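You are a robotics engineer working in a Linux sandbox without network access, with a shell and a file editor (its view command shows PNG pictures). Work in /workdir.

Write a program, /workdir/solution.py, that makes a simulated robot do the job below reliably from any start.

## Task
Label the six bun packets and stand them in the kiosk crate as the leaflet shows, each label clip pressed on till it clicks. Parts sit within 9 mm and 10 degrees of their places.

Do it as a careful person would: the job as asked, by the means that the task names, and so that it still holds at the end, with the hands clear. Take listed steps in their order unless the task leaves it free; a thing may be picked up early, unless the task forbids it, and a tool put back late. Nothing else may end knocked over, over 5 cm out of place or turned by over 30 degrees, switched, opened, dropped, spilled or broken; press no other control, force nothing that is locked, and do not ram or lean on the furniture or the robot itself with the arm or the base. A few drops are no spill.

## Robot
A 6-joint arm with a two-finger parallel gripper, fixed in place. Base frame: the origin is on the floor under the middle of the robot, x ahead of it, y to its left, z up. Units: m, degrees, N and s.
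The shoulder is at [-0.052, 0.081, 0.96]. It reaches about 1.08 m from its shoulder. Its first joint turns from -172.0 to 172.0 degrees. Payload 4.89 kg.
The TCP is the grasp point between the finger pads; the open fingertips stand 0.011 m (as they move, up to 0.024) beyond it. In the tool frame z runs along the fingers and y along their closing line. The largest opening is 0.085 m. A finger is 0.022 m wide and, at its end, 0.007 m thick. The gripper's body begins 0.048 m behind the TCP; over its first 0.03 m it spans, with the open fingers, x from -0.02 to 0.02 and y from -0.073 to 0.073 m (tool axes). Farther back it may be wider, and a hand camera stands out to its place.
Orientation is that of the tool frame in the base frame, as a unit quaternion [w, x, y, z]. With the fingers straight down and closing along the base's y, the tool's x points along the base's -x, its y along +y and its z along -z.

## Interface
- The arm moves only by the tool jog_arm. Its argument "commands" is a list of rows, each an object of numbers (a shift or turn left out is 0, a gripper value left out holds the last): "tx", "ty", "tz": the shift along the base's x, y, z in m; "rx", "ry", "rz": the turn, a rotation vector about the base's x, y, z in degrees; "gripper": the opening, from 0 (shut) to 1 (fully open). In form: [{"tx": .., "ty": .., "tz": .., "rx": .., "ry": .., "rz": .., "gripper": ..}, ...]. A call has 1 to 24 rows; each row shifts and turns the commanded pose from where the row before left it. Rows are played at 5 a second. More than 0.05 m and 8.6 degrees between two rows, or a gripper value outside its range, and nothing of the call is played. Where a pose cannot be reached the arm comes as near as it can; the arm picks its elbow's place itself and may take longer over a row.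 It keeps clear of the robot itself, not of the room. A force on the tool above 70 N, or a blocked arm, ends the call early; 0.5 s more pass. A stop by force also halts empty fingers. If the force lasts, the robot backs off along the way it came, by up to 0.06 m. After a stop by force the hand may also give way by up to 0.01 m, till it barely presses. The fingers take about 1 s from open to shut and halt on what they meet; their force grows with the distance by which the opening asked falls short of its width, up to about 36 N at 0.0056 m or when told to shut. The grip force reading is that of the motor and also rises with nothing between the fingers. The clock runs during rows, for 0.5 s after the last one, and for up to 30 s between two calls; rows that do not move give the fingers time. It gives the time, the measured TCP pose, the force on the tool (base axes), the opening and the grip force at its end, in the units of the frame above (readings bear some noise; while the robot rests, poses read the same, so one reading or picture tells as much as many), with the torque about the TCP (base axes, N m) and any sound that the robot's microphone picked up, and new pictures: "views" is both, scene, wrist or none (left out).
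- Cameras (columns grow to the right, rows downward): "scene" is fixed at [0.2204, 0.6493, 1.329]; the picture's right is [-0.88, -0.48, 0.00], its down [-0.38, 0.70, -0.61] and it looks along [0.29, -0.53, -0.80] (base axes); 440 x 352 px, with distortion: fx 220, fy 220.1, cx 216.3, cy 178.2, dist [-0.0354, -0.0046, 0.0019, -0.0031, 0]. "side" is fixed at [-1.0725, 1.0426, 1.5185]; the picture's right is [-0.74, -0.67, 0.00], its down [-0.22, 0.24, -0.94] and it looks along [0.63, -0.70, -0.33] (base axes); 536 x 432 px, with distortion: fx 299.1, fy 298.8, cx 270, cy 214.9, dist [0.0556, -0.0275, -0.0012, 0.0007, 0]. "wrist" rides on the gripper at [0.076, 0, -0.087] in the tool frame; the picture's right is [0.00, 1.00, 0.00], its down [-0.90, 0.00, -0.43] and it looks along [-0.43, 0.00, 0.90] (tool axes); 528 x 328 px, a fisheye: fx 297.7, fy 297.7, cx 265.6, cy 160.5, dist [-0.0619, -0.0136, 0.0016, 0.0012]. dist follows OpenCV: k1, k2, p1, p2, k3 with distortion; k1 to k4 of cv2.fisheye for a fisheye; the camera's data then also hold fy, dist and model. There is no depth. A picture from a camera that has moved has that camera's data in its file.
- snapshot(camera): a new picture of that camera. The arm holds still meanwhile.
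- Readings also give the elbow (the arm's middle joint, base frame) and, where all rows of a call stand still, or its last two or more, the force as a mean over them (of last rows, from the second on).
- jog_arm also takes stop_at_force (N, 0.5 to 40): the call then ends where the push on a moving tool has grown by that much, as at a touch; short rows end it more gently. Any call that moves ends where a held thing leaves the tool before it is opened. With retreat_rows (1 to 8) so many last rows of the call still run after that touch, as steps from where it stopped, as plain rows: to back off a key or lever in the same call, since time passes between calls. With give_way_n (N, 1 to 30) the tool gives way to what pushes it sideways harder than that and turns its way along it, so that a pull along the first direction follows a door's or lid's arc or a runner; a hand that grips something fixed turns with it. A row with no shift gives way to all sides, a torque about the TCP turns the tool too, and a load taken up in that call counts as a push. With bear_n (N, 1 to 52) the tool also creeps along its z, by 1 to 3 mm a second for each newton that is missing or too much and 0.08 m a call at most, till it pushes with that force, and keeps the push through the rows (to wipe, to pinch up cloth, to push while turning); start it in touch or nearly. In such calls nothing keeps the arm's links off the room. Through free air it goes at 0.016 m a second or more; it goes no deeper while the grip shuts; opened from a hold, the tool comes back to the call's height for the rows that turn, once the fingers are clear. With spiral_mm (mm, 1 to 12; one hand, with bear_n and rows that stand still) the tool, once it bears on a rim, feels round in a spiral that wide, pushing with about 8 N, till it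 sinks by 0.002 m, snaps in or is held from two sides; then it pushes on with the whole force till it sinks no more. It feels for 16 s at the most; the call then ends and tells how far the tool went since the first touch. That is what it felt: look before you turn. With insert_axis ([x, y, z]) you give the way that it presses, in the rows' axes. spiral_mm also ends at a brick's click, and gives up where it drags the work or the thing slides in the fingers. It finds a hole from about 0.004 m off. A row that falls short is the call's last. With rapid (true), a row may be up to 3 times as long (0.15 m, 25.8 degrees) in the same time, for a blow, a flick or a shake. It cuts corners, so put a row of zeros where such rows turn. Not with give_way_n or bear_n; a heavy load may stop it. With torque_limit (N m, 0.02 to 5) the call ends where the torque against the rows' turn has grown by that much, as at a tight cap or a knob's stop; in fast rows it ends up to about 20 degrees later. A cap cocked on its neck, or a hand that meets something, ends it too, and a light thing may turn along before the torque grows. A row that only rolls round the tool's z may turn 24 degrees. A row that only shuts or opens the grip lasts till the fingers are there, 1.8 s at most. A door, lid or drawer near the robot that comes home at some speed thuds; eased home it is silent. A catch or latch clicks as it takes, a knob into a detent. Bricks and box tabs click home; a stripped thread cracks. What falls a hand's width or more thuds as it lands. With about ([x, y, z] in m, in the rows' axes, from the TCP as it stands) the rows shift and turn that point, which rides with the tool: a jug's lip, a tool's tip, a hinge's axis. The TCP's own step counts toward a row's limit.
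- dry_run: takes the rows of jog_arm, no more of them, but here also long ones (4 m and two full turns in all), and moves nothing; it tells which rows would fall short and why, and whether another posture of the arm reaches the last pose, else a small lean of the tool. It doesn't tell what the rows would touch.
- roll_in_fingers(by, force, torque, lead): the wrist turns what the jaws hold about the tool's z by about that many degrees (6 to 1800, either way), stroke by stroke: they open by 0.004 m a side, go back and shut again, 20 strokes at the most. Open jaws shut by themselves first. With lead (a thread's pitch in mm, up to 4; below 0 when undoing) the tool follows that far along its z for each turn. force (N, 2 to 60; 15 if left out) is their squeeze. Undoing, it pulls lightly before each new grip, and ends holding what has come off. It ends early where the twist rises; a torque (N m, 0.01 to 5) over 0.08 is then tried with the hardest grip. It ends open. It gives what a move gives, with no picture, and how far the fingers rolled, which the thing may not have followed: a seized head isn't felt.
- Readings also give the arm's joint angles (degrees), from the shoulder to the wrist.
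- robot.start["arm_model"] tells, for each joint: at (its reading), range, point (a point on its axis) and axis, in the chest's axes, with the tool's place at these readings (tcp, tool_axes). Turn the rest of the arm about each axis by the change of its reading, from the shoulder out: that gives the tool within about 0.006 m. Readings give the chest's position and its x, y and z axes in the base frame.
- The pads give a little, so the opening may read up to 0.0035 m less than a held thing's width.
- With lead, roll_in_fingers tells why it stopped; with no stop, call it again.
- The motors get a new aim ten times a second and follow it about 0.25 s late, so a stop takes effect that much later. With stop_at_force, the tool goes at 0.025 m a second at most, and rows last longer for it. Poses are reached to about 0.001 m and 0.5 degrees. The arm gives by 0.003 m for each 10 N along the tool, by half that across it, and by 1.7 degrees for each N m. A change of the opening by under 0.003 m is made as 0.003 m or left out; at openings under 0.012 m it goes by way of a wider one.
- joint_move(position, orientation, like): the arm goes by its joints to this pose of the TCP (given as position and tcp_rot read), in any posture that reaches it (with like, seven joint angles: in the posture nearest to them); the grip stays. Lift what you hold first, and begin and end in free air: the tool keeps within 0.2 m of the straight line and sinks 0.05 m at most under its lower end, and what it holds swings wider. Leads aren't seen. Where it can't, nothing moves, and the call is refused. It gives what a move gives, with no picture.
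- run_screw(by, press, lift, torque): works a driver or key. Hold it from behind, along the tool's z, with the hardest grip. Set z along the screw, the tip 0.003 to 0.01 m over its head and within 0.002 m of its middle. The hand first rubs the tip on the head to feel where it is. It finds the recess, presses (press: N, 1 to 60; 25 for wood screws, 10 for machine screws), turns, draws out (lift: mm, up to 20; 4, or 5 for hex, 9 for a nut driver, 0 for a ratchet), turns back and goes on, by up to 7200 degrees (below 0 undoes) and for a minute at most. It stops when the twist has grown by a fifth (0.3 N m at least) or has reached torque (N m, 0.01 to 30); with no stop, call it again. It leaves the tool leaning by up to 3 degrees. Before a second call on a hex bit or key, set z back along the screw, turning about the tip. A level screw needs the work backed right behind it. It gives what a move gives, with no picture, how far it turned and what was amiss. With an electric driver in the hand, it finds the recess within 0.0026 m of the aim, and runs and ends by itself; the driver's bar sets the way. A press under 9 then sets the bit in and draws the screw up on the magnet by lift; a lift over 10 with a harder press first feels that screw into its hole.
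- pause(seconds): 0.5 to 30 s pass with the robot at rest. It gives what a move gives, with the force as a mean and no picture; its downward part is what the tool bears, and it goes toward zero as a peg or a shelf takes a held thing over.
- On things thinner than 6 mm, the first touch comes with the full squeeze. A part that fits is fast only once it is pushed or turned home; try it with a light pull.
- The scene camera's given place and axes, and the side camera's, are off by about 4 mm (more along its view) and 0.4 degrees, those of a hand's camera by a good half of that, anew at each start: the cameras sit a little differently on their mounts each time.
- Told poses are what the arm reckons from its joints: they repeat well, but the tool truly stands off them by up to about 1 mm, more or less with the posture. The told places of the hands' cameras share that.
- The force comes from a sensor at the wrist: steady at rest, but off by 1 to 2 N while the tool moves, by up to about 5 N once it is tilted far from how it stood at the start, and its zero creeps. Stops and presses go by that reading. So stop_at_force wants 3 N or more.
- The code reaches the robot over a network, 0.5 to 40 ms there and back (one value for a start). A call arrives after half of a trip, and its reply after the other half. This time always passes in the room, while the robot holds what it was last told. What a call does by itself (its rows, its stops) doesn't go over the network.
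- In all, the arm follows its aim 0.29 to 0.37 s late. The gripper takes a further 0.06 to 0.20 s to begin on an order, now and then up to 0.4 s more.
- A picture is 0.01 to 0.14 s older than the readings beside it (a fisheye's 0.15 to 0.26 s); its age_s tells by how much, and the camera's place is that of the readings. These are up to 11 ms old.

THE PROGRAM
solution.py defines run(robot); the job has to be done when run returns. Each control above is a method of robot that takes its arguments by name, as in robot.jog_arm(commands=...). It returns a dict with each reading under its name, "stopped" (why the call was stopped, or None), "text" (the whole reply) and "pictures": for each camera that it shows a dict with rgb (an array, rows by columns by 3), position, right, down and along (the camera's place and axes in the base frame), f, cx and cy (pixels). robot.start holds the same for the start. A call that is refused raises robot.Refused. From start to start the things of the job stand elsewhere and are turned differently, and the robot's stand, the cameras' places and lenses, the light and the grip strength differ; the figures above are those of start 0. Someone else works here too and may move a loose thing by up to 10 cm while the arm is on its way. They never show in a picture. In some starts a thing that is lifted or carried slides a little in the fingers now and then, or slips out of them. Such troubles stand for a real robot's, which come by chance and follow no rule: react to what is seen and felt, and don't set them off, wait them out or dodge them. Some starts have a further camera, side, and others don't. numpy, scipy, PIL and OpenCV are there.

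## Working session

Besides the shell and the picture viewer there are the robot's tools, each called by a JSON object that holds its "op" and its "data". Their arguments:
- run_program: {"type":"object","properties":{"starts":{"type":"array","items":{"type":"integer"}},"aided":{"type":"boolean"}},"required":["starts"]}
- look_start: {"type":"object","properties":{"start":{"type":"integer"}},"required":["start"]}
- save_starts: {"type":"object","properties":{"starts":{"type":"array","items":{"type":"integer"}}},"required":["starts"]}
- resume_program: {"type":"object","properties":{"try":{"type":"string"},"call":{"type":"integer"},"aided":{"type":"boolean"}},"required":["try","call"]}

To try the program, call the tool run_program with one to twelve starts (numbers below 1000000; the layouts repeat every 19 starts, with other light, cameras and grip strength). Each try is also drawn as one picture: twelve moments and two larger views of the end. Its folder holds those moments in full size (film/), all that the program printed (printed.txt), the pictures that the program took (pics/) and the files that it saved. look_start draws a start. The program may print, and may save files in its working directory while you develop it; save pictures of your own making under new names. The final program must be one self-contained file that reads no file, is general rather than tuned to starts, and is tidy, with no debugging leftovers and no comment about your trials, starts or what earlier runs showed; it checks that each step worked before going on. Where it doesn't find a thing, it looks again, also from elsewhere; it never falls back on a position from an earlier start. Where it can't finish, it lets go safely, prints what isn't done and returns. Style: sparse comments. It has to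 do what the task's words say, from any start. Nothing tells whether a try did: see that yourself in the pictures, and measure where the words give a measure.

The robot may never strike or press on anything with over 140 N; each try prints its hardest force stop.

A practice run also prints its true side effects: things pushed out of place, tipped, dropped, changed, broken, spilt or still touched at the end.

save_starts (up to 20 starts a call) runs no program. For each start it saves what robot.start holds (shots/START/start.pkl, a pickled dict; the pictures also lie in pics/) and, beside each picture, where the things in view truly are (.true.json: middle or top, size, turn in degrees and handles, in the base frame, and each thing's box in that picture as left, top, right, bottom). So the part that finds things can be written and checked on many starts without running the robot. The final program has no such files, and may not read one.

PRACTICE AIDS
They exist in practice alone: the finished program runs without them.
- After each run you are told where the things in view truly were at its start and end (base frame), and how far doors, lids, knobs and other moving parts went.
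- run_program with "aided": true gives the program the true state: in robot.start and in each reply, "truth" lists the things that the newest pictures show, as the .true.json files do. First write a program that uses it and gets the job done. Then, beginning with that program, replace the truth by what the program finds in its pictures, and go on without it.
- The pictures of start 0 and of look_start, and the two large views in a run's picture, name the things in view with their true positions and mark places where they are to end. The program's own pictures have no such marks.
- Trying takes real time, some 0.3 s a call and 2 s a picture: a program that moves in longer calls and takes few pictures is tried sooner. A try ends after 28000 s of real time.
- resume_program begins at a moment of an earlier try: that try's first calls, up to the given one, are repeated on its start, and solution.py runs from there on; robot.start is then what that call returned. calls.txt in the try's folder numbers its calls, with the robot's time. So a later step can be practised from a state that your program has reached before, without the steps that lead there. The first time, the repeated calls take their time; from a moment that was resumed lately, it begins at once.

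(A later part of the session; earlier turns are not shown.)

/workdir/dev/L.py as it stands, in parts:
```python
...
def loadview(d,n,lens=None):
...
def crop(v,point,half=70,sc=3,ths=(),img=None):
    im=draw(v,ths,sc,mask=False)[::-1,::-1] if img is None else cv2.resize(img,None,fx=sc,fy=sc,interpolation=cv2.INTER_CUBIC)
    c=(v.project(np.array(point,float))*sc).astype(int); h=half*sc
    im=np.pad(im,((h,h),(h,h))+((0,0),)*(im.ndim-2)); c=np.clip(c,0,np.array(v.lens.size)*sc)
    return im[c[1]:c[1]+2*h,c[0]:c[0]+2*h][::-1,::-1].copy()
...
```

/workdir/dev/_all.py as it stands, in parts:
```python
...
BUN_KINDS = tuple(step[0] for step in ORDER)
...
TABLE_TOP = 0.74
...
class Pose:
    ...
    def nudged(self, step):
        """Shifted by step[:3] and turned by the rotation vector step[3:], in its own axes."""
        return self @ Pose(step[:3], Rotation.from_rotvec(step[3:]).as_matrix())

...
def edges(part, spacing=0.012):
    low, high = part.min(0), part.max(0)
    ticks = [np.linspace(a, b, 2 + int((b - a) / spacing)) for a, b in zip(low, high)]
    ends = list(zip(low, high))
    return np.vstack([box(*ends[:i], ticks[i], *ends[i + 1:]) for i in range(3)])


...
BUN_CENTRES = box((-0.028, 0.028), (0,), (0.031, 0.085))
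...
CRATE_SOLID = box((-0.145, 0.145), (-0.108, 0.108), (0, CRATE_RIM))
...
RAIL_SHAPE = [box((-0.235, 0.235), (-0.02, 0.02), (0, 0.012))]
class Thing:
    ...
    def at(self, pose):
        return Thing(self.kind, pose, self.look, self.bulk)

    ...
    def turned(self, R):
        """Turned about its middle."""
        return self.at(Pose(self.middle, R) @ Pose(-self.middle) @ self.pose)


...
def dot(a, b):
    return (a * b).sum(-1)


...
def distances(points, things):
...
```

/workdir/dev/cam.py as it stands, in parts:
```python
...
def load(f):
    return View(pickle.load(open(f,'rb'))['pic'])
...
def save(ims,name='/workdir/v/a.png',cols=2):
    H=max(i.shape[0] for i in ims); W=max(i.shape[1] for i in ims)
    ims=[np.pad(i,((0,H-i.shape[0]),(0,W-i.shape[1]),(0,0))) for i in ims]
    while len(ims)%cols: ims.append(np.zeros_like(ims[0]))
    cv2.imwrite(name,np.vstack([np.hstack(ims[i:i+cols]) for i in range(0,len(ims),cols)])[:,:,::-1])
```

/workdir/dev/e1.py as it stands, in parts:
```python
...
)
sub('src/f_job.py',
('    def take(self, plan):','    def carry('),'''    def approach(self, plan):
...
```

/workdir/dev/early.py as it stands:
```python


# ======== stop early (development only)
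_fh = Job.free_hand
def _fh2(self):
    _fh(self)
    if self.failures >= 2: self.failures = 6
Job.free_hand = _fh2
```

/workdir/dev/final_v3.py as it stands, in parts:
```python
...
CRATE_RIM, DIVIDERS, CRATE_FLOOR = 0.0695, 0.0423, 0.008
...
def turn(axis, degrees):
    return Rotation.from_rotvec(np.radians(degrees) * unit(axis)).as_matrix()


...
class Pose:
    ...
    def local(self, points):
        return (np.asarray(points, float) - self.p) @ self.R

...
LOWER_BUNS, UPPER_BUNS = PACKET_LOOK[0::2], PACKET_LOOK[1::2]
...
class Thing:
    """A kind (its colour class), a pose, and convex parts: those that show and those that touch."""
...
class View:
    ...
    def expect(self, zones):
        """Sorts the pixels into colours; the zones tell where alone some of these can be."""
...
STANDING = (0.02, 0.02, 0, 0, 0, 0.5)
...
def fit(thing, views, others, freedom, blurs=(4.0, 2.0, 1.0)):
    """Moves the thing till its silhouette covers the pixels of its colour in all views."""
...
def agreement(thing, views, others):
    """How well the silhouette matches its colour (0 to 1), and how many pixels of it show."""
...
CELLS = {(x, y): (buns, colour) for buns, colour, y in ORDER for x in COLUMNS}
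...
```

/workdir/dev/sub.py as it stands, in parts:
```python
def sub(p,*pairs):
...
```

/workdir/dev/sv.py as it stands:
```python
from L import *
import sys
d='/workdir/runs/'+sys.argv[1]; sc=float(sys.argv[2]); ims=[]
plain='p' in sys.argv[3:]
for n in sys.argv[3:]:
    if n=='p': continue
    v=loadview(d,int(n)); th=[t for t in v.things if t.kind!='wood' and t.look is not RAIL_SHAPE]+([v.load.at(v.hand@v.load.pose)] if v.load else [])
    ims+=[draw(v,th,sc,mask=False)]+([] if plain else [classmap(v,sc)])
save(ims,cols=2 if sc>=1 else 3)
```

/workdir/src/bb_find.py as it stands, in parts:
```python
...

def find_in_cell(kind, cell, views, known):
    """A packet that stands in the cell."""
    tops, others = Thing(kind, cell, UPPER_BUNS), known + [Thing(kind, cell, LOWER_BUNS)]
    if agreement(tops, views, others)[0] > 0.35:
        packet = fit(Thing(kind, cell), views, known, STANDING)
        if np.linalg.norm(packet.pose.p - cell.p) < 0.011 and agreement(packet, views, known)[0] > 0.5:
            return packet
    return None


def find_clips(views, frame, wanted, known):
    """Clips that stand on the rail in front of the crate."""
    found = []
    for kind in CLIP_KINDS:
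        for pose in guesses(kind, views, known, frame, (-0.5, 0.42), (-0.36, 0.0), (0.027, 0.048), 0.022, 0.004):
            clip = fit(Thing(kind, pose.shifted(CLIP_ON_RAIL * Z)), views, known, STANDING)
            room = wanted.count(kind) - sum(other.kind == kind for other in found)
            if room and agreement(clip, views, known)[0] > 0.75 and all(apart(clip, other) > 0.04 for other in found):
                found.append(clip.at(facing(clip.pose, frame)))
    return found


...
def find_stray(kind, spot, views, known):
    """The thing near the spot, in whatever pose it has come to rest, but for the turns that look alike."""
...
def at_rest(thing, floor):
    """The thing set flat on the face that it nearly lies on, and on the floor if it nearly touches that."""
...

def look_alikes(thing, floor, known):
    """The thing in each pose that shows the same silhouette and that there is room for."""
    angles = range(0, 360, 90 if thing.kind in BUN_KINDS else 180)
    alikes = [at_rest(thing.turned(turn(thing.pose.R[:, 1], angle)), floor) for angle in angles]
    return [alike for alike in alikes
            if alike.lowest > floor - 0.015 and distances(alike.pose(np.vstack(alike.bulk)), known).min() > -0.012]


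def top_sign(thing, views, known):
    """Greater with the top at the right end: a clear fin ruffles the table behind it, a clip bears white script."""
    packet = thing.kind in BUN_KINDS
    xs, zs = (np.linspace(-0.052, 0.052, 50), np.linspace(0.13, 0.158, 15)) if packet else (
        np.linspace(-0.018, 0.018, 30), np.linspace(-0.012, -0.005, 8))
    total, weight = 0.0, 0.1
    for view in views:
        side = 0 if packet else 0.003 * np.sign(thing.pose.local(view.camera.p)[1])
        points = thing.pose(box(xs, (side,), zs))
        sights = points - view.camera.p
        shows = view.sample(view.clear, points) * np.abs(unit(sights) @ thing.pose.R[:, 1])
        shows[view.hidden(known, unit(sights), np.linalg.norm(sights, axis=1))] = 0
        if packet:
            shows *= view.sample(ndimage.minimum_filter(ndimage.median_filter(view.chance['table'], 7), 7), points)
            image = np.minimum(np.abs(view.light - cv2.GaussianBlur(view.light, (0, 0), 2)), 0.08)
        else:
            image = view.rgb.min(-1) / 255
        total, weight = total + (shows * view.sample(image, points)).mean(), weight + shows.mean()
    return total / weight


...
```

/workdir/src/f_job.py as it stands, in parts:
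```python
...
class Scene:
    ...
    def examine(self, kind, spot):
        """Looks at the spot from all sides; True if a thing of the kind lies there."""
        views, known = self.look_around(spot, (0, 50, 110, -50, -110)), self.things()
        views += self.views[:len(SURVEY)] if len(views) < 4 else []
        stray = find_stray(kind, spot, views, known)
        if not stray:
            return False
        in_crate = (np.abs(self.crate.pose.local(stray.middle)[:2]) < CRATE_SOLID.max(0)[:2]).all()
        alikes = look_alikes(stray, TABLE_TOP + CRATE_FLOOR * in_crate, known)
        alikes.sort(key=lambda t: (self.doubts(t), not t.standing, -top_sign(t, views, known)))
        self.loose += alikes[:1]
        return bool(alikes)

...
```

{"op": "run_program", "data": {"starts": [109,107], "aided": true}}

```text
start 109: the program ran to its end; ended at 505 s after 275 calls; force stops 0; side effects: none; picture: runs/034_start109/film.png
truly, at the start (base frame, m): golden bun packet middle [0.691, 0.596, 0.819], turned 111.0 degrees; golden bun packet middle [0.856, -0.004, 0.819], turned -81.0 degrees; sugared bun packet middle [0.962, 0.175, 0.819], turned -18.0 degrees; sugared bun packet middle [0.511, 0.498, 0.819], turned -48.0 degrees; cocoa bun packet middle [0.555, 0.377, 0.819], turned -124.0 degrees; cocoa bun packet middle [0.892, 0.09, 0.819], turned -47.0 degrees; red label clip middle [0.7, 0.003, 0.777], turned -43.0 degrees; red label clip middle [0.532, 0.157, 0.777], turned -43.0 degrees; green label clip middle [0.476, 0.208, 0.777], turned -43.0 degrees; green label clip middle [0.644, 0.054, 0.777], turned -43.0 degrees; blue label clip middle [0.588, 0.106, 0.777], turned -43.0 degrees; blue label clip middle [0.756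, -0.049, 0.777], turned -43.0 degrees; red sticker middle [0.281, 0.564, 0.815], turned -45.0 degrees; label rail middle [0.616, 0.08, 0.765], turned -43.0 degrees; wooden kiosk crate middle [0.728, 0.255, 0.776], turned -45.0 degrees
truly, at the end (base frame, m): golden bun packet middle [0.73, 0.156, 0.827], turned -45.0 degrees; golden bun packet middle [0.629, 0.253, 0.827], turned 134.0 degrees; sugared bun packet middle [0.682, 0.302, 0.827], turned -45.0 degrees; sugared bun packet middle [0.778, 0.207, 0.827], turned -45.0 degrees; cocoa bun packet middle [0.732, 0.354, 0.827], turned 135.0 degrees; cocoa bun packet middle [0.827, 0.259, 0.827], turned -45.0 degrees; red label clip middle [0.629, 0.253, 0.893], turned -45.0 degrees; red label clip middle [0.73, 0.156, 0.893], turned -45.0 degrees; green label clip middle [0.682, 0.302, 0.893], turned -45.0 degrees; green label clip middle [0.778, 0.207, 0.893], turned -44.0 degrees; blue label clip middle [0.827, 0.259, 0.893], turned -45.0 degrees; blue label clip middle [0.732, 0.354, 0.893], turned -45.0 degrees; label rail middle [0.616, 0.08, 0.765], turned -43.0 degrees; wooden kiosk crate middle [0.728, 0.255, 0.776], turned -45.0 degrees
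truly, parts that move: gift box right inner wall turns from 90 (shut) to 0 (open) degrees: 0 at the start, 0 to 0 on the way, 0 at the end

start 107: the program ran to its end; ended at 690 s after 335 calls; force stops 0; side effects: none; picture: runs/034_start107/film.png
truly, at the start (base frame, m): golden bun packet middle [0.781, 0.395, 0.819], turned -54.0 degrees; golden bun packet middle [1.122, 0.015, 0.819], turned 139.0 degrees; sugared bun packet middle [1.064, 0.156, 0.819], turned 146.0 degrees; sugared bun packet middle [0.577, 0.326, 0.819], turned 73.0 degrees; cocoa bun packet middle [0.619, 0.19, 0.819], turned 143.0 degrees; cocoa bun packet middle [1.022, -0.094, 0.819], turned -21.0 degrees; red label clip middle [0.819, -0.117, 0.777], turned -45.0 degrees; red label clip middle [0.657, 0.043, 0.777], turned -45.0 degrees; green label clip middle [0.603, 0.096, 0.777], turned -45.0 degrees; green label clip middle [0.765, -0.064, 0.777], turned -45.0 degrees; blue label clip middle [0.711, -0.011, 0.777], turned -45.0 degrees; blue label clip middle [0.873, -0.171, 0.777], turned -45.0 degrees; label rail middle [0.738, -0.037, 0.765], turned -45.0 degrees
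truly, at the end (base frame, m): golden bun packet middle [0.781, 0.395, 0.819], turned -54.0 degrees; golden bun packet middle [0.544, 0.663, 0.819], turned -156.0 degrees; sugared bun packet middle [0.656, 0.52, 0.819], turned -139.0 degrees; sugared bun packet middle [0.577, 0.326, 0.819], turned 73.0 degrees; cocoa bun packet middle [0.995, 0.132, 0.84], turned -45.0 degrees; cocoa bun packet middle [0.529, 0.196, 0.819], turned 23.0 degrees; red label clip middle [0.819, -0.117, 0.777], turned -45.0 degrees; red label clip middle [0.657, 0.043, 0.777], turned -45.0 degrees; green label clip middle [0.603, 0.096, 0.777], turned -45.0 degrees; green label clip middle [0.765, -0.064, 0.777], turned -45.0 degrees; blue label clip middle [0.711, -0.011, 0.777], turned -45.0 degrees; blue label clip middle [0.873, -0.171, 0.777], turned -45.0 degrees; label rail middle [0.738, -0.037, 0.765], turned -45.0 degrees; wooden kiosk crate middle [0.87, 0.113, 0.776], turned -45.0 degrees
truly, parts that move: gift box right inner wall turns from 90 (shut) to 0 (open) degrees: 0 at the start, 0 to 0 on the way, 0 at the end; gift box right wall top turns from 90 (shut) to 0 (open) degrees: 0 at the start, 0 to 0 on the way, 0 at the end; gift box right lid wing turns from 90 (shut) to 0 (open) degrees: 0 at the start, 0 to 0 on the way, 0 at the end; gift box right back ear turns from 90 (shut) to 0 (open) degrees: 0 at the start, 0 to 0 on the way, 0 at the end
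Stopped: no cocoa packet can be reached.
Not done: the cocoa packet on the right is not in its place.
Not done: the blue clip on the right is not in its place.
Not done: the cocoa packet on the left is not in its place.
Not done: the blue clip on the left is not in its place.
Not done: the sugared packet on the right is not in its place.
Not done: the green clip on the right is not in its place.
Not done: the sugared packet on the left is not in its place.
Not done: the green clip on the left is not in its place.
Not done: the golden packet on the right is not in its place.
Not done: the red clip on the right is not in its place.
Not done: the golden packet on the left is not in its place.
Not done: the red clip on the left is not in its place.
```

```bash
cd /workdir && grep -vE "^\[[0-9]+\]    view" runs/034_start109/log.txt | cut -c1-220 | head -32; echo; grep -vE "^\[[0-9]+\]    view" runs/034_start107/log.txt | cut -c1-220 | head -90
```

```text
[0] survey
[0] locate_crate
[29]   -> survey missing [] placed 0 crate [0.729  0.2535 0.7401] -45.1 mount [-0.0005  0.0033  0.0004] cpu 10
[29] fill (0.069, 0.072)
[29] take cocoa@[0.892 0.089 0.74 ] pitch 0 open 0.034 mis 0 cost 2 to [0.829 0.255 0.748]
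[44]   -> sight cocoa moved [ 0.4 -0.1  0. ] 0.1 true-est [-1.1  0.4  0. ] yaw 0.4 tilt 0/0.0 
[52]   -> take width 0.0021 F [-0.15  0.18 -0.19] 
[59]   -> carry shift 0.0 true-est [-1.9  0.6  0.7] yaw 0.1 tilt 0/0.1 
[68]   -> lower 0.0759 of 0.090 F [0.2 0.2 0.3] 
[71] fill (-0.069, 0.072)
[71] take cocoa@[0.556 0.375 0.74 ] pitch 0 open 0.034 mis 0 cost 2 to [0.731 0.353 0.748]
[78]   -> sight cocoa moved [-0.5  0.7  0. ] -0.8 true-est [1.6 1.  0. ] yaw 0.3 tilt 0/0.0 
[86]   -> take width 0.0021 F [ 0.13  0.12 -0.04] 
[96]   -> carry shift 0.0 true-est [0.1 0.3 0.6] yaw 0.1 tilt 0/0.2 
[104]   -> lower 0.0755 of 0.090 F [0.1 0.5 0.1] 
[107] label (0.069, 0.072)
[114]   -> sight cocoa moved [-0.7  0.7  0. ] -0.6 true-est [-1.2 -0.1 -0.1] yaw 0.8 tilt 0/0.0 
[114] take blue@[0.589 0.104 0.792] pitch 0 open 0.034 mis 0 cost 0 to [0.828 0.257 0.908]
[123]   -> sight blue moved [0.3 0.8 0. ] -0.5 true-est [-2.  -0.1  0. ] yaw -0.1 tilt 0/0.0 
[130]   -> take width 0.0084 F [-0.01  0.17 -0.01] 
[137]   -> carry shift 0.0 true-est [-2.3  0.6 -1. ] yaw 0.2 tilt 3/0.5 
[143]   -> lower 0.0421 of 0.050 F [0.4 0.2 1.8] 
[145]    reply ['heard: snap'] [0.8286 0.2575 0.9148] [0.17 0.84 9.47]
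[146]   -> push clicks 1 z 0.9149 peak 9.47 
[150] label (-0.069, 0.072)
[156]   -> sight cocoa moved [1.2 1.1 0. ] -2.7 true-est [-1.4 -1.1 -0.1] yaw 2.8 tilt 0/0.0 
[156] take blue@[ 0.758 -0.051  0.792] pitch 0 open 0.034 mis 0 cost 0 to [0.732 0.353 0.908]
[164]   -> sight blue moved [-1.5 -0.1  0. ] 0.1 true-est [-1.4  0.1  0. ] yaw -0.4 tilt 0/0.0 
[172]   -> take width 0.0084 F [ 0.45  0.12 -0.44] 
[180]   -> carry shift 0.0 true-est [-1.1  0.5  0.1] yaw 0.0 tilt 1/0.4 
[186]   -> lower 0.0440 of 0.050 F [0.5 0.6 0.8] 
[188]    reply ['heard: snap'] [0.7321 0.3531 0.9135] [-1.41  0.05  9.61]

[0] survey
[0] locate_crate
[35]   -> survey missing [] placed 0 crate [0.8688 0.1148 0.7402] -44.9 mount [0.0009 0.0001 0.0054] cpu 11
[35] set_aside sugared@[1.067 0.161 0.74 ]
[35] take sugared@[1.067 0.161 0.74 ] pitch 50 open 0.07 mis 0 cost 22 to [0.656 0.521 0.74 ]
[49]   -> sight sugared moved [ 8.6 -5.1  0. ] 1.8 true-est [-8.  -0.7 -0. ] yaw 2.7 tilt 0/0.0 
[58]   -> take width 0.002 F [ 2.66 -0.48  0.7 ] 
[68]   -> carry shift 0.0 true-est [-0.8 -0.9  1.4] yaw -0.2 tilt 0/0.4 
[75]   -> lower 0.0458 of 0.060 F [3.4 1.3 0.2] 
[78]   -> set_aside True 
[78] set_aside golden@[1.12  0.019 0.74 ]
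[78] take golden@[1.12  0.019 0.74 ] pitch 60 open 0.07 mis 8 cost 38 to [0.543 0.663 0.74 ]
[90]   -> sight golden moved [ 1.8 -1.1  0. ] -0.5 true-est [ 1.8 -0.6 -0. ] yaw 0.5 tilt 0/0.0 
[98]   -> take width 0.002 F [3.02 0.04 1.01] 
[113]   -> carry shift 0.0 true-est [ 2.4 -0.8 -0.5] yaw 0.2 tilt 0/0.0 
[120]   -> lower 0.0451 of 0.060 F [3.8 1.  0. ] 
[123]   -> set_aside True 
[123] fill (0.069, 0.072)
[123] take cocoa@[0.618 0.191 0.74 ] pitch 15 open 0.034 mis 0 cost 7 to [0.968 0.117 0.748]
[132]   -> sight cocoa moved [0.3 0.4 0. ] 0.7 true-est [-1.8 -0.1 -0. ] yaw 0.5 tilt 0/0.0 
[140]   -> take width 0.002 F [ 0.3  -0.09  0.46] 
[153]    reply ['heard: thud', 'stopped in row 7: the held thing left the tool; the commanded pose is now the measured one'] [0.949  0.1208 1.0516] [ 1.2 -0.3  1.1]
[153]   !! carry something slipped out of the fingers
[153]   !! fill something slipped out of the fingers
[153] free_hand
[153] survey
[161]    OFF cocoa bun packet [0.995, 0.132, 0.84] yaw -45.0 tilt 53 by 0.227
[179] examine cocoa [0.9965 0.0925 0.79  ]
[204]   -> examine True missing [] last ['cocoa@[0.948 0.087 0.793] TILT 54 z [0.58 0.58 0.58]'] [0.993  0.132  0.8388] cpu 9
[204]   -> survey missing [] placed 0 crate [0.869  0.1149 0.74  ] -44.9 mount [0.0009 0.0001 0.0054] cpu 23
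[204] set_aside cocoa@[0.948 0.087 0.793] TILT 54 z [0.58 0.58 0.58]
[204]   -> set_aside False 
[204] fill (0.069, 0.072)
[204] set_aside cocoa@[ 1.022 -0.092  0.74 ]
[204] take cocoa@[ 1.022 -0.092  0.74 ] pitch 20 open 0.07 mis 0 cost 21 to [0.698 0.309 0.74 ]
[221]   -> sight cocoa moved [ 0.3 -0.5  0. ] -0.3 true-est [ 0.4 -1.1 -0. ] yaw 1.2 tilt 0/0.0 
[229]   -> take width 0.002 F [ 1.37 -0.04  1.31] 
[240]   -> carry shift 0.0 true-est [-0.5 -1.1  0.4] yaw 0.4 tilt 0/0.2 
[246]   -> lower 0.0454 of 0.060 F [1.9 1.1 0.8] 
[249]   -> set_aside True 
[249] set_aside cocoa@[0.948 0.087 0.793] TILT 54 z [0.58 0.58 0.58]
[249]   -> set_aside False 
[249] set_aside cocoa@[0.7   0.309 0.74 ]
[249] take cocoa@[0.7   0.309 0.74 ] pitch 0 open 0.07 mis 0 cost 20 to [0.67  0.252 0.74 ]
[258]   -> sight cocoa moved [-0.6  0.2  0. ] -0.5 true-est [-0.8 -1.2 -0. ] yaw 0.4 tilt 0/0.0 
[264]   -> take width 0.002 F [0.54 0.04 1.  ] 
[270]   -> carry shift 0.0 true-est [-0.1 -0.4 -0.7] yaw -0.3 tilt 0/0.3 
[276]   -> lower 0.0443 of 0.060 F [ 0.3 -0.2  1. ] 
[280]   -> set_aside True 
[280] set_aside cocoa@[0.948 0.087 0.793] TILT 54 z [0.58 0.58 0.58]
[280]   -> set_aside False 
[280] set_aside cocoa@[0.671 0.254 0.74 ]
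[280] take cocoa@[0.671 0.254 0.74 ] pitch 0 open 0.07 mis 0 cost 25 to [0.656 0.238 0.74 ]
[294]   -> sight cocoa moved [-0.2  0.1  0. ] -0.7 true-est [-0.5 -1.  -0. ] yaw 0.4 tilt 0/0.0 
[301]   -> take width 0.002 F [ 0.14 -0.02  0.54] 
[307]   -> carry shift 0.0 true-est [-1.3 -1.1  0.5] yaw 0.3 tilt 1/0.6 
[313]   -> lower 0.0456 of 0.060 F [0.4 0.4 0.4] 
[316]   -> set_aside True 
[316] set_aside cocoa@[0.948 0.087 0.793] TILT 54 z [0.58 0.58 0.58]
[316]   -> set_aside False 
[316] set_aside cocoa@[0.655 0.239 0.74 ]
[316] take cocoa@[0.655 0.239 0.74 ] pitch 0 open 0.07 mis 0 cost 19 to [0.698 0.309 0.74 ]
[325]   -> sight cocoa moved [-0.5 -0.2  0. ] -0.5 true-est [-0.4 -0.9 -0. ] yaw 0.3 tilt 0/0.0 
[333]   -> take width 0.002 F [0.41 0.21 0.9 ] 
[339]   -> carry shift 0.0 true-est [-0.4 -1.5 -0.5] yaw 0.1 tilt 0/0.2 
[344]   -> lower 0.0445 of 0.060 F [0.9 0.  0.3] 
[348]   -> set_aside True 
[348] set_aside cocoa@[0.948 0.087 0.793] TILT 54 z [0.58 0.58 0.58]
[348]   -> set_aside False 
[348] set_aside cocoa@[0.699 0.308 0.74 ]
[348] take cocoa@[0.699 0.308 0.74 ] pitch 0 open 0.07 mis 0 cost 20 to [0.67  0.252 0.74 ]
[362]   -> sight cocoa moved [0.2 0.3 0. ] -0.6 true-est [-0.1 -0.9 -0. ] yaw 0.7 tilt 0/0.0 
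[370]   -> take width 0.002 F [ 1.08 -0.41  0.77] 
[376]   -> carry shift 0.0 true-est [-0.6 -0.6  0.4] yaw -0.5 tilt 0/0.4 
[381]   -> lower 0.0457 of 0.060 F [ 0.9 -0.3  1.1] 
[384]   -> set_aside True 
[384] set_aside cocoa@[0.948 0.087 0.793] TILT 54 z [0.58 0.58 0.58]
[384]   -> set_aside False 
[384] set_aside cocoa@[0.67  0.252 0.74 ]
[384] take cocoa@[0.67  0.252 0.74 ] pitch 0 open 0.07 mis 0 cost 25 to [0.656 0.238 0.74 ]
[393]   -> sight cocoa moved [-1.3  0.5  0. ] -0.8 true-est [ 0.5 -1.5 -0. ] yaw 0.3 tilt 0/0.0 
[401]   -> take width 0.002 F [ 0.62 -0.04  1.16] 
[406]   -> carry shift 0.0 true-est [ 0.  -0.4  0.9] yaw -0.0 tilt 0/0.1 
[411]   -> lower 0.0454 of 0.060 F [ 0.4 -0.4  1.8] 
[414]   -> set_aside True 
[414]   !! fill no cocoa packet can be reached
[414] free_hand
[414] survey
[438] examine cocoa [0.9908 0.0869 0.79  ]
[462]   -> examine True missing [] last ['cocoa@[0.948 0.087 0.792] TILT 53 z [0.56 0.57 0.6 ]'] [0.9927 0.1316 0.8393] cpu 9
```

{"op": "resume_program", "data": {"try": "runs/033_start109", "call": 52, "aided": true}}

```text
start 109: the program ran to its end; ended at 437 s after 192 calls; force stops 0; side effects: none; picture: runs/035_start109/film.png
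truly, at the start (base frame, m): golden bun packet middle [0.691, 0.596, 0.819], turned 111.0 degrees; golden bun packet middle [0.856, -0.004, 0.819], turned -81.0 degrees; sugared bun packet middle [0.962, 0.175, 0.819], turned -18.0 degrees; sugared bun packet middle [0.511, 0.498, 0.819], turned -48.0 degrees; cocoa bun packet middle [0.555, 0.377, 0.819], turned -124.0 degrees; cocoa bun packet middle [0.892, 0.09, 0.819], turned -47.0 degrees; red label clip middle [0.7, 0.003, 0.777], turned -43.0 degrees; red label clip middle [0.532, 0.157, 0.777], turned -43.0 degrees; green label clip middle [0.476, 0.208, 0.777], turned -43.0 degrees; green label clip middle [0.644, 0.054, 0.777], turned -43.0 degrees; blue label clip middle [0.588, 0.106, 0.777], turned -43.0 degrees; blue label clip middle [0.756, -0.049, 0.777], turned -43.0 degrees; red sticker middle [0.281, 0.564, 0.815], turned -45.0 degrees; label rail middle [0.616, 0.08, 0.765], turned -43.0 degrees; wooden kiosk crate middle [0.728, 0.255, 0.776], turned -45.0 degrees
truly, at the end (base frame, m): golden bun packet middle [0.691, 0.596, 0.819], turned 111.0 degrees; golden bun packet middle [0.856, -0.004, 0.819], turned -81.0 degrees; sugared bun packet middle [0.962, 0.175, 0.819], turned -18.0 degrees; sugared bun packet middle [0.511, 0.498, 0.819], turned -48.0 degrees; cocoa bun packet middle [0.829, 0.256, 0.827], turned 135.0 degrees; cocoa bun packet middle [0.712, 0.336, 0.827], turned -45.0 degrees; red label clip middle [0.7, 0.003, 0.777], turned -43.0 degrees; red label clip middle [0.532, 0.157, 0.777], turned -43.0 degrees; green label clip middle [0.476, 0.208, 0.777], turned -43.0 degrees; green label clip middle [0.644, 0.054, 0.777], turned -43.0 degrees; blue label clip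 middle [0.588, 0.106, 0.777], turned -43.0 degrees; blue label clip middle [0.756, -0.049, 0.777], turned -43.0 degrees; label rail middle [0.616, 0.08, 0.765], turned -43.0 degrees; wooden kiosk crate middle [0.728, 0.255, 0.776], turned -45.0 degrees
Stopped: the fingers met something.
Not done: the cocoa packet on the right is not in its place.
Not done: the blue clip on the right is not in its place.
Not done: the cocoa packet on the left is not in its place.
Not done: the blue clip on the left is not in its place.
Not done: the sugared packet on the right is not in its place.
Not done: the green clip on the right is not in its place.
Not done: the sugared packet on the left is not in its place.
Not done: the green clip on the left is not in its place.
Not done: the golden packet on the right is not in its place.
Not done: the red clip on the right is not in its place.
Not done: the golden packet on the left is not in its place.
Not done: the red clip on the left is not in its place.
```

```bash
cd /workdir && awk '$4=="snapshot"{printf "%s@%s ",$1,$2}' runs/033_start107/calls.txt; ls runs | tail -3; d=$(ls -d runs/035*); grep -vE "^\[[0-9]+\]    view" $d/log.txt | cut -c1-220 | head -50
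```

```text
3@5.4 6@11.1 10@17.2 13@21.4 16@24.3 19@27.4 22@31.1 25@35.5 29@50.5 38@69.8 47@90.2 57@113.5 67@136.8 76@153.3 86@171.2 95@192.9 98@197.1 101@200.0 104@203.1 107@206.8 110@211.1 113@225.7 116@229.3 119@233.0 123@240.4 126@244.2 131@262.9 142@280.8 145@285.0 148@287.9 151@291.0 154@294.7 157@299.1 160@314.2 163@317.7 166@321.4 170@328.8 173@332.6 178@350.9 186@364.2 189@368.3 192@371.2 195@374.3 198@378.1 201@382.4 204@397.6 207@401.1 210@404.8 214@412.3 217@416.0 222@433.8 231@452.5 238@465.6 244@477.6 254@498.8 264@522.2 273@537.7 283@560.9 292@576.4 298@588.2 308@609.3 314@621.8 321@635.3 324@639.4 327@642.3 330@645.5 333@649.2 336@653.5 339@668.1 342@671.6 345@675.4 349@682.8 352@686.5 357@706.2 368@724.5 371@728.6 374@731.6 377@734.7 380@738.4 383@742.7 386@757.4 389@760.9 392@764.6 396@772.0 399@775.8 403@788.6 415@809.8 418@813.9 421@816.8 424@819.9 427@823.6 430@827.9 433@842.3 436@845.8 439@849.5 443@856.9 446@860.7 450@874.5 458@889.4 467@904.5 477@922.8 480@925.9 034_start107
034_start109
035_start109
[96]    reply ['heard: thud', 'stopped in row 7: the held thing left the tool; the commanded pose is now the measured one'] [0.7314 0.3533 0.9823] [ 0.   0.  -0.1]
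[96] survey
[96] locate_crate
[127] examine cocoa [0.8609 0.2395 0.825 ]
[144]    OFF cocoa bun packet [0.829, 0.256, 0.827] yaw 135.0 tilt 0 by 9.000
[144]    OFF cocoa bun packet [0.711, 0.336, 0.827] yaw -45.0 tilt 28 by 9.000
[162]   -> examine True missing ['cocoa'] last ['cocoa@[0.843 0.258 0.743]'] [0.831  0.2554 0.8208] 
[162] examine cocoa [0.7425 0.325  0.825 ]
[190]   -> examine True missing [] last ['cocoa@[0.748 0.372 0.763] TILT 39 z [-0.45 -0.45  0.77]'] [0.7122 0.3363 0.8238] 
[190]   -> survey missing [] placed 0 crate [0.7289 0.2535 0.74  ] -45.0 mount [-0.0009  0.0027  0.0004] cpu 26
[190] set_aside cocoa@[0.748 0.372 0.763] TILT 39 z [-0.45 -0.45  0.77]
[190] take cocoa@[0.748 0.372 0.763] TILT 39 z [-0.45 -0.45  0.77] pitch 0 open 0.03 mis 0 cost 3 to [0.416 0.396 0.74 ]
[204]    back_off width 0.0304 F [-0.7  2.2 -1.2] off [-9.5124 -9.1074 16.8019]
[207]   !! take the fingers met something
[207]   !! set_aside the fingers met something
[207] free_hand
[207] survey
[235] examine cocoa [0.8609 0.2395 0.825 ]
[269]   -> examine True missing ['cocoa'] last ['cocoa@[0.841 0.26  0.743]'] [0.8307 0.2558 0.8211] 
[269] examine cocoa [0.7425 0.325  0.825 ]
[297]   -> examine True missing [] last ['cocoa@[0.761 0.303 0.806] TILT 88 z [-0.69  0.73  0.03]'] [0.7071 0.3606 0.8079] 
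[297]   -> survey missing [] placed 0 crate [0.7289 0.2534 0.74  ] -45.0 mount [-0.0009  0.0027  0.0004] cpu 23
[297] set_aside cocoa@[0.761 0.303 0.806] TILT 88 z [-0.69  0.73  0.03]
[297] take cocoa@[0.761 0.303 0.806] TILT 88 z [-0.69  0.73  0.03] pitch 60 open 0.03 mis 0 cost 41 to [0.416 0.396 0.74 ]
[321]    back_off width 0.0 F [-2.11  2.93  0.87] off [ 0.737  -0.0454 -0.1956]
[324]   !! take the grip missed a cocoa packet
[324]   !! set_aside the grip missed a cocoa packet
[324] free_hand
[324] survey
[349] examine cocoa [0.8609 0.2395 0.825 ]
[382]   -> examine True missing ['cocoa'] last ['cocoa@[0.84  0.26  0.743]'] [0.8306 0.2556 0.821 ] 
[382] examine cocoa [0.7425 0.325  0.825 ]
[410]   -> examine True missing [] last ['cocoa@[0.748 0.372 0.763] TILT 40 z [-0.45 -0.45  0.77]'] [0.7124 0.3362 0.8235] 
[410]   -> survey missing [] placed 0 crate [0.7289 0.2534 0.74  ] -45.0 mount [-0.0009  0.0027  0.0004] cpu 20
[410] set_aside cocoa@[0.748 0.372 0.763] TILT 40 z [-0.45 -0.45  0.77]
[410] take cocoa@[0.748 0.372 0.763] TILT 40 z [-0.45 -0.45  0.77] pitch 0 open 0.03 mis 0 cost 3 to [0.416 0.396 0.74 ]
[423]    back_off width 0.0304 F [-1.3  1.7 -0.9] off [-9.079  -8.2302 15.631 ]
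[425]   !! take the fingers met something
[425]   !! set_aside the fingers met something
[425] free_hand
[425] finish
[437] end
```

```bash
cd /workdir/dev && cat L.py && grep -n "view" ../runs/035_start109/log.txt | head -24 | tr '\n' ' ' && python3 sv.py 035_start109 0.8 14 15 16 
```

```text
import glob,pickle,time
src=''.join(open(f).read() for f in sorted(glob.glob('/workdir/src/*.py')))
open('/workdir/dev/_all.py','w').write(src)
from _all import *
import _all as S
from cam import save
np.set_printoptions(precision=4,suppress=True,linewidth=160)
def loadset(dd):
    T=pickle.load(open(dd+'/truth.pkl','rb')); V={}; lens=None
    for f in sorted(glob.glob(dd+'/??.pkl')):
        D=pickle.load(open(f,'rb')); lens=lens or Lens(D['pic']); n=f[-6:-4]
        V[n]=(D,)
    op=0.085
    for n in sorted(V,key=lambda n:('fcsrp'.index(n[0]),n)):
        D=V[n][0]
        if n[0]=='p': op=0.0425 if D['R'][2,2]<-0.99 else 0.085
        cr=[t for t in things(T) if t.kind=='wood'][0].pose; V[n]=View(D['pic'],lens,Pose(D['p'],D['R']),op,{} if n[0]=='f' else colour_zones(cr,None))
    return T,V,lens
def things(T):
    out=[]
    for t in T:
        n=t['name']; c=np.array(t['centre'])
        if 'bun packet' in n: out.append(Thing(n.split()[0],upright([*c[:2],0.74],t['yaw'])))
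        elif 'clip' in n: out.append(Thing(n.split()[0],upright(c+0.015*Z,t['yaw'])))
        elif 'crate' in n: out.append(Thing('wood',upright([*c[:2],0.74],t['yaw']),CRATE_SHAPE))
        elif 'rail' in n: out.append(Thing('cocoa',upright([*c[:2],0.74],t['yaw']),RAIL_SHAPE,RAIL_SHAPE))
    return out
def draw(v,ths,sc=1,col=(255,0,255),mask=True):
    im=v.rgb.copy()
    if mask: im[~v.clear]=im[~v.clear]//2+np.uint8([0,0,90])
    im=cv2.resize(im,None,fx=sc,fy=sc,interpolation=cv2.INTER_CUBIC)
    for t in ths:
        for part in t.look:
            P=t.pose(part if len(part)>20 else dense(part))
            if v.camera.local(P)[:,2].min()<0.01: continue
            px=(v.project(P)+0.5)*sc-0.5
            cv2.polylines(im,[cv2.convexHull((px*16).astype(np.int32))],True,col,1,cv2.LINE_AA,4)
    return im[::-1,::-1].copy()
PAL=dict(pink=(255,150,200),table=(40,90,40),grey=(70,70,70),paper=(200,200,255),wood=(200,170,60),cocoa=(150,60,20),sugared=(255,255,255),golden=(255,130,0),red=(255,0,0),green=(0,255,0),blue=(0,0,255))
def classmap(v,sc=1):
    im=sum(v.chance[k][...,None]*np.float32(c) for k,c in PAL.items()).clip(0,255).astype(np.uint8)
    im[~v.clear]//=3
    return cv2.resize(im,None,fx=sc,fy=sc)[::-1,::-1].copy()
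def loadview(d,n,lens=None):
    D=pickle.load(open(f'{d}/v{n:03d}.pkl','rb')); lens=lens or Lens(D['pic']); lens.mount=Pose(*D['mount']); lens.cast=D['cast']
    v=View(D['pic'],lens,Pose(D['p'],D['R']),D['opening'],D['zones'])
    def mk(t):
        if t[3]=='rail': return Thing(t[0],Pose(t[1],t[2]),RAIL_SHAPE,RAIL_SHAPE)
        return Thing(t[0],Pose(t[1],t[2]),CRATE_SHAPE if t[0]=='wood' else None)
    v.site=Pose(*D['site']) if D.get('site') else None; v.fixtures=[Thing(k,Pose(p,R),b) for k,p,R,b in D.get('fixtures',[])]
    v.things=[mk(t) for t in D['things']]; v.loose=[x for x,t in zip(v.things,D['things']) if t[3]=='loose']; v.load=mk(D['load']) if D['load'] else None; v.truth=D['truth']
    return v
def truepose(v,t):
    c=t.pose([0,0,0.079 if t.kind in BUN_KINDS else -0.015])
    ts=[q for q in v.truth or [] if q['name'].startswith(t.kind) and ('packet' in q['name'] or 'clip' in q['name'])]
    if not ts: return None
    q=min(ts,key=lambda q:np.linalg.norm(q['centre']-c))
    yaw=t.pose.yaw+wrap(q['yaw']-t.pose.yaw,180)
    return upright(np.array(q['centre'])-[0,0,0.079 if t.kind in BUN_KINDS else -0.015],yaw)
def crop(v,point,half=70,sc=3,ths=(),img=None):
    im=draw(v,ths,sc,mask=False)[::-1,::-1] if img is None else cv2.resize(img,None,fx=sc,fy=sc,interpolation=cv2.INTER_CUBIC)
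    c=(v.project(np.array(point,float))*sc).astype(int); h=half*sc
    im=np.pad(im,((h,h),(h,h))+((0,0),)*(im.ndim-2)); c=np.clip(c,0,np.array(v.lens.size)*sc)
    return im[c[1]:c[1]+2*h,c[0]:c[0]+2*h][::-1,::-1].copy()
def view_after(run,pattern,k=0):
    L=open(f'/workdir/runs/{run}/log.txt').read(); m=list(re.finditer(pattern,L))[k]
    return loadview(f'/workdir/runs/{run}',int(re.search(r'view (\d+)',L[m.end():]).group(1)))
4:[101]    view 1 5:[110]    view 2 6:[114]    view 3 7:[116]    view 4 8:[119]    view 5 9:[123]    view 6 10:[127]    view 7 12:[144]    view 8 15:[147]    view 9 16:[151]    view 10 17:[158]    view 11 18:[162]    view 12 21:[172]    view 13 22:[175]    view 14 23:[179]    view 15 24:[186]    view 16 25:[190]    view 17 30:[201]    view 18 36:[217]    view 19 37:[221]    view 20 38:[224]    view 21 39:[227]    view 22 40:[230]    view 23 41:[235]    view 24 
```

View /workdir/dev/v/a.png

```text
The path /workdir/dev/v/a.png does not exist. Please provide a valid path.
```

```bash
cd /workdir/dev && cat cam.py | grep -A8 "def save"; cat > t50.py <<'EOF'
from L import *
d='/workdir/runs/035_start109'
vs=[loadview(d,n) for n in range(13,18)]
last=loadview(d,18)
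th=[t for t in last.things if t.kind=='cocoa' and t.look is not RAIL_SHAPE]
c=np.array([0.711,0.336,0.827])
ims=[crop(v,c,70,2,th) for v in vs]+[crop(v,c,70,2,img=(v.chance['cocoa'][...,None]*np.uint8([255,255,255])).astype(np.uint8)) for v in vs]
save(ims,cols=5)
EOF
python3 t50.py; ls /workdir/v
```

```text
def save(ims,name='/workdir/v/a.png',cols=2):
    H=max(i.shape[0] for i in ims); W=max(i.shape[1] for i in ims)
    ims=[np.pad(i,((0,H-i.shape[0]),(0,W-i.shape[1]),(0,0))) for i in ims]
    while len(ims)%cols: ims.append(np.zeros_like(ims[0]))
    cv2.imwrite(name,np.vstack([np.hstack(ims[i:i+cols]) for i in range(0,len(ims),cols)])[:,:,::-1])
a.png
b.png
s0.png
scenes0.png
scenes1.png
```

View /workdir/v/a.png

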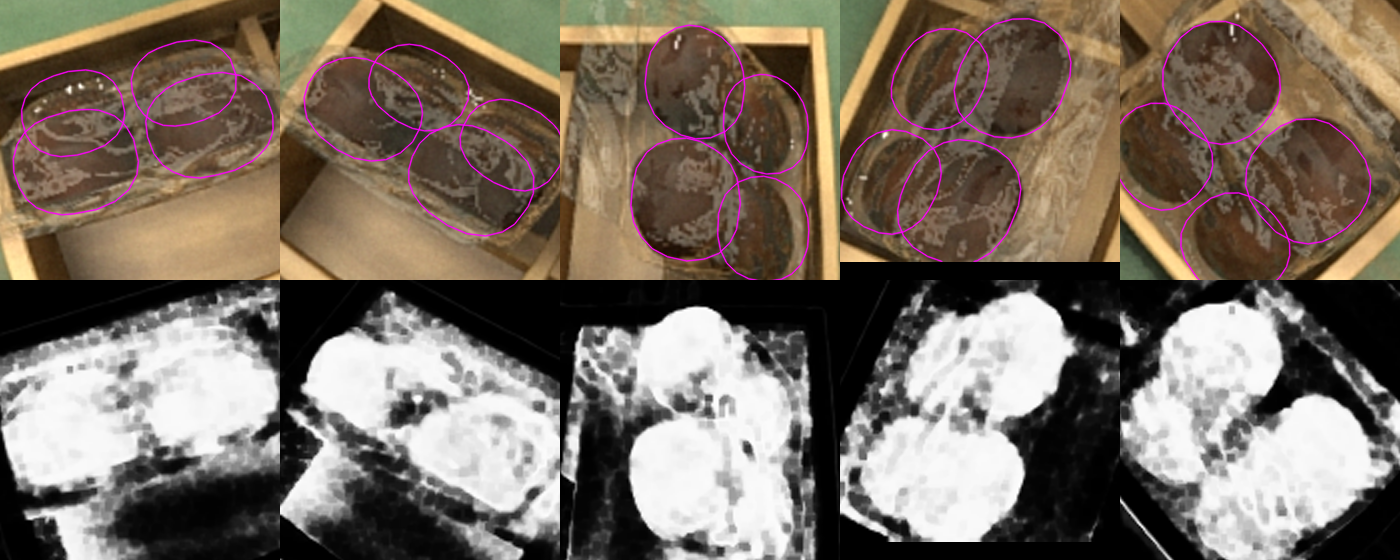

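```bash
cd /workdir/dev
cat > t51.py <<'EOF'
from L import *
d='/workdir/runs/035_start109'
last=loadview(d,18); lens=last.lens
vs=[loadview(d,n,lens) for n in range(2,8)]
for v in vs: v.expect(pickle.load(open(d+'/v018.pkl','rb'))['zones'])
crate=[t for t in last.things if t.kind=='wood'][0]
known=[t for t in last.things if t.kind!='cocoa' or t.look is RAIL_SHAPE]
def lean(s): return Pose((0,s*(0.0285-0.018),0),turn(X,-s*28))@Pose((0,-s*0.021,0)) if s else Pose()
for key in list(CELLS)[:4]:
    cell=crate.pose@Pose((*key,CRATE_FLOOR))
    for s in (0,-1,1):
        pose=cell@lean(s)
        tops,others=Thing('cocoa',pose,UPPER_BUNS),known+[Thing('cocoa',pose,LOWER_BUNS)]
        f=fit(tops,vs,others,STANDING)
        g=fit(Thing('cocoa',pose),vs,known,STANDING)
        print(key,s,pose([0,0,.079]),np.round(agreement(tops,vs,others),2),np.round(agreement(f,vs,others),2),pose.local(f.pose.p),np.round(agreement(g,vs,known),2),pose.local(g.pose.p))
EOF
python3 t51.py
```

```text
(0.069, 0.072) 0 [0.8286 0.2555 0.827 ] [   0.77 5933.  ] [   0.79 5868.  ] [ 0.0018 -0.0008  0.    ] [    0.48 13377.  ] [0.0023 0.0008 0.    ]
(0.069, 0.072) -1 [0.808  0.235  0.8276] [   0. 1742.] [   0.73 6588.  ] [0.0012 0.0272 0.    ] [   0.52 9035.  ] [0.0016 0.0284 0.    ]
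(0.069, 0.072) 1 [0.8492 0.2761 0.8276] [   0.14 7252.  ] [   0.54 5472.  ] [ 0.0019 -0.0564  0.    ] [    0.29 15774.  ] [ 0.0027 -0.0255 -0.    ]
(-0.069, 0.072) 0 [0.7311 0.3532 0.827 ] [   0.15 6459.  ] [   0.54 3223.  ] [ 0.0041 -0.026   0.    ] [    0.49 11996.  ] [ 0.0027 -0.0245  0.    ]
(-0.069, 0.072) -1 [0.7105 0.3326 0.8276] [   0.37 2573.  ] [   0.53 3358.  ] [0.0047 0.0065 0.    ] [    0.51 11103.  ] [ 0.003   0.0076 -0.    ]
(-0.069, 0.072) 1 [0.7516 0.3737 0.8276] [   0. 7902.] [   0. 5295.] [ 0.0012 -0.0088 -0.    ] [    0.12 16311.  ] [-0.0012 -0.0026 -0.    ]
(0.069, 0.0) 0 [0.7777 0.2047 0.827 ] [   0. 6267.] [   0.04 2793.  ] [-0.0014 -0.0242  0.    ] [    0.03 11487.  ] [0.0051 0.0387 0.    ]
(0.069, 0.0) -1 [0.7571 0.1841 0.8276] [   0.02 2576.  ] [   0.03 2418.  ] [-0.0003  0.0032  0.    ] [    0. 10795.] [ 0.0059 -0.0057  0.    ]
(0.069, 0.0) 1 [0.7982 0.2252 0.8276] [   0. 9310.] [   0.33 4806.  ] [0.0052 0.0738 0.    ] [   0.29 9749.  ] [ 0.0055  0.0683 -0.    ]
(-0.069, 0.0) 0 [0.6801 0.3023 0.827 ] [   0. 7782.] [   0.01 5080.  ] [ 0.0038 -0.0146  0.    ] [    0.47 11883.  ] [0.0008 0.0465 0.    ]
(-0.069, 0.0) -1 [0.6596 0.2818 0.8276] [   0.04 4093.  ] [   0.04 3970.  ] [0.0056 0.004  0.    ] [    0.01 13159.  ] [-0.0061 -0.0081 -0.    ]
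(-0.069, 0.0) 1 [0.7007 0.3228 0.8276] [    0.12 10746.  ] [   0.45 9796.  ] [0.001  0.0267 0.    ] [    0.4 11472. ] [-0.0012  0.0374  0.    ]
```

```bash
cd /workdir/dev && cat > e_tmp.py <<'EOF'
from sub import sub
sub('src/bb_find.py',
("def find_in_cell(","def find_clips("),'''def find_in_cell(kind, cell, views, known):
    """A packet that stands in the cell, judged by its upper buns: shaded wood can pass for the lower ones."""
    tops, others = Thing(kind, cell, UPPER_BUNS), known + [Thing(kind, cell, LOWER_BUNS)]
    if agreement(tops, views, others)[0] > 0.25:
        tops = fit(tops, views, others, STANDING)
        if np.linalg.norm(tops.pose.p - cell.p) < 0.011 and agreement(tops, views, others)[0] > 0.5:
            return Thing(kind, tops.pose)
    return None


''',
("def look_alikes(","def top_sign("),'''def freed(packet, floor, solids):
    """The packet turned about its highest buns till it enters no solid; None if that takes too much."""
    buns = packet.pose(BUN_CENTRES)
    pivot = buns[np.argsort(buns[:, 2])[2:]].mean(0)
    points = packet.pose(np.vstack([edges(part, 0.007) for part in packet.bulk])) - pivot
    spread, best = np.array([0.002] * 3 + [0.1] * 3), np.zeros(6)
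    noise = np.vstack([best, np.random.default_rng(0).normal(size=(300, 6))])
    for scale in (1.5, 0.7, 0.3):
        steps = best + scale * noise
        shifts, turns = (steps * spread)[:, :3], Rotation.from_rotvec((steps * spread)[:, 3:]).as_matrix()
        moved = pivot + shifts[:, None] + points @ turns.transpose(0, 2, 1)
        depths = np.maximum(-np.minimum(distances(moved, solids), moved[..., 2] - floor), 0)
        costs = dot(steps, steps) + dot(depths, depths) / 0.001 ** 2
        best = steps[costs.argmin()]
    change = Pose(pivot).nudged(best * spread) @ Pose(-pivot)
    return packet.at(change @ packet.pose) if costs.min() < 20 else None


def look_alikes(thing, crate, known):
    """The thing in each pose that shows the same silhouette and that there is room for."""
    in_crate = (np.abs(crate.pose.local(thing.middle)[:2]) < CRATE_SOLID.max(0)[:2]).all()
    floor, packet = TABLE_TOP + CRATE_FLOOR * in_crate, thing.kind in BUN_KINDS
    alikes = [at_rest(thing.turned(turn(thing.pose.R[:, 1], angle)), floor)
              for angle in range(0, 360, 90 if packet else 180)]
    if packet and in_crate:
        return list(filter(None, (freed(alike, floor, [crate]) for alike in alikes)))
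    return [alike for alike in alikes
            if alike.lowest > floor - 0.015 and distances(alike.pose(np.vstack(alike.bulk)), known).min() > -0.012]


''')
sub('src/f_job.py','''        in_crate = (np.abs(self.crate.pose.local(stray.middle)[:2]) < CRATE_SOLID.max(0)[:2]).all()
        alikes = look_alikes(stray, TABLE_TOP + CRATE_FLOOR * in_crate, known)
''','''        alikes = look_alikes(stray, self.crate, known)
''')
EOF
python3 e_tmp.py; rm e_tmp.py; grep -n -B1 -A7 "examine cocoa" ../runs/034_start107/log.txt | head -12 | cut -c1-100; cat > t52.py <<'EOF'
from L import *
import sys
def test(run,ns,nlast,kind,spot,drop):
    d='/workdir/runs/'+run
    last=loadview(d,nlast); vs=[loadview(d,n,last.lens) for n in ns]
    crate=[t for t in last.things if t.kind=='wood'][0]
    known=[t for t in last.things if not (t.kind==kind and np.linalg.norm(t.middle-spot)<drop)]
    s=find_stray(kind,np.array(spot),vs,known); print(run,'stray',s and agreement(s,vs,known))
    print(' truth',[(t['centre'],t['yaw'],t['tilt']) for v in vs for t in v.truth if t['name'].startswith(kind) and np.linalg.norm(t['centre']-np.array(spot))<0.06][:1])
    t0=time.time()
    for a in look_alikes(s,crate,known):
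        print('  ',a.pose([0,0,.079]),f'tilt {a.pose.tilt:.1f} z',a.pose.R[:,2]@crate.pose.R,'x',a.pose.R[:,0]@crate.pose.R,'sign %.3f'%top_sign(a,vs,known),np.round(agreement(a,vs,known),2))
    print(time.time()-t0)
if __name__=='__main__':
    test('035_start109',range(13,18),18,'cocoa',(0.7425,0.325,0.825),0.06)
    test('035_start109',range(8,13),18,'cocoa',(0.8609,0.2395,0.825),0.06)
    test('034_start107',range(21,26),26,'cocoa',(0.9965,0.0925,0.79),0.1)
EOF
python3 t52.py
```

```text
46-[179]    view 19
47:[179] examine cocoa [0.9965 0.0925 0.79  ]
48-[196]    view 20
49-[199]    view 21
50-[204]    view 22
51-[204]   -> examine True missing [] last ['cocoa@[0.948 0.087 0.793] TILT 54 z [0.58 0.58 0.58]'] 
52-[204]   -> survey missing [] placed 0 crate [0.869  0.1149 0.74  ] -44.9 mount [0.0009 0.0001 0.0
53-[204] set_aside cocoa@[0.948 0.087 0.793] TILT 54 z [0.58 0.58 0.58]
54-[204]   -> set_aside False 
--
128-[438]    view 40
129:[438] examine cocoa [0.9908 0.0869 0.79  ]
035_start109 stray (np.float64(0.5296901992183367), 37873)
 truth [([0.711, 0.336, 0.827], -45.0, 28)]
0.6301259994506836
035_start109 stray (np.float64(0.5448159645787926), 23609)
 truth [([0.829, 0.256, 0.827], 135.0, 0)]
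0.6664395332336426
034_start107 stray (np.float64(0.7358186530316535), 19431)
 truth []
   [0.9919 0.1033 0.8362] tilt 83.8 z [ 0.993  -0.0504  0.1072] x [0.0046 0.9205 0.3907] sign 0.009 [    0.63 20595.  ]
   [0.9936 0.1324 0.8391] tilt 54.5 z [0.0276 0.8136 0.5808] x [-0.9995  0.0152  0.0263] sign 0.023 [    0.73 19499.  ]
   [0.966  0.1359 0.8283] tilt 87.4 z [-0.999   0.0066  0.0452] x [-0.032  -0.8081 -0.5882] sign 0.008 [    0.72 19338.  ]
   [0.9676 0.1065 0.8174] tilt 122.9 z [-0.0068 -0.8399 -0.5427] x [ 0.9999  0.0007 -0.0136] sign 0.000 [    0.72 19796.  ]
3.2584340572357178
```

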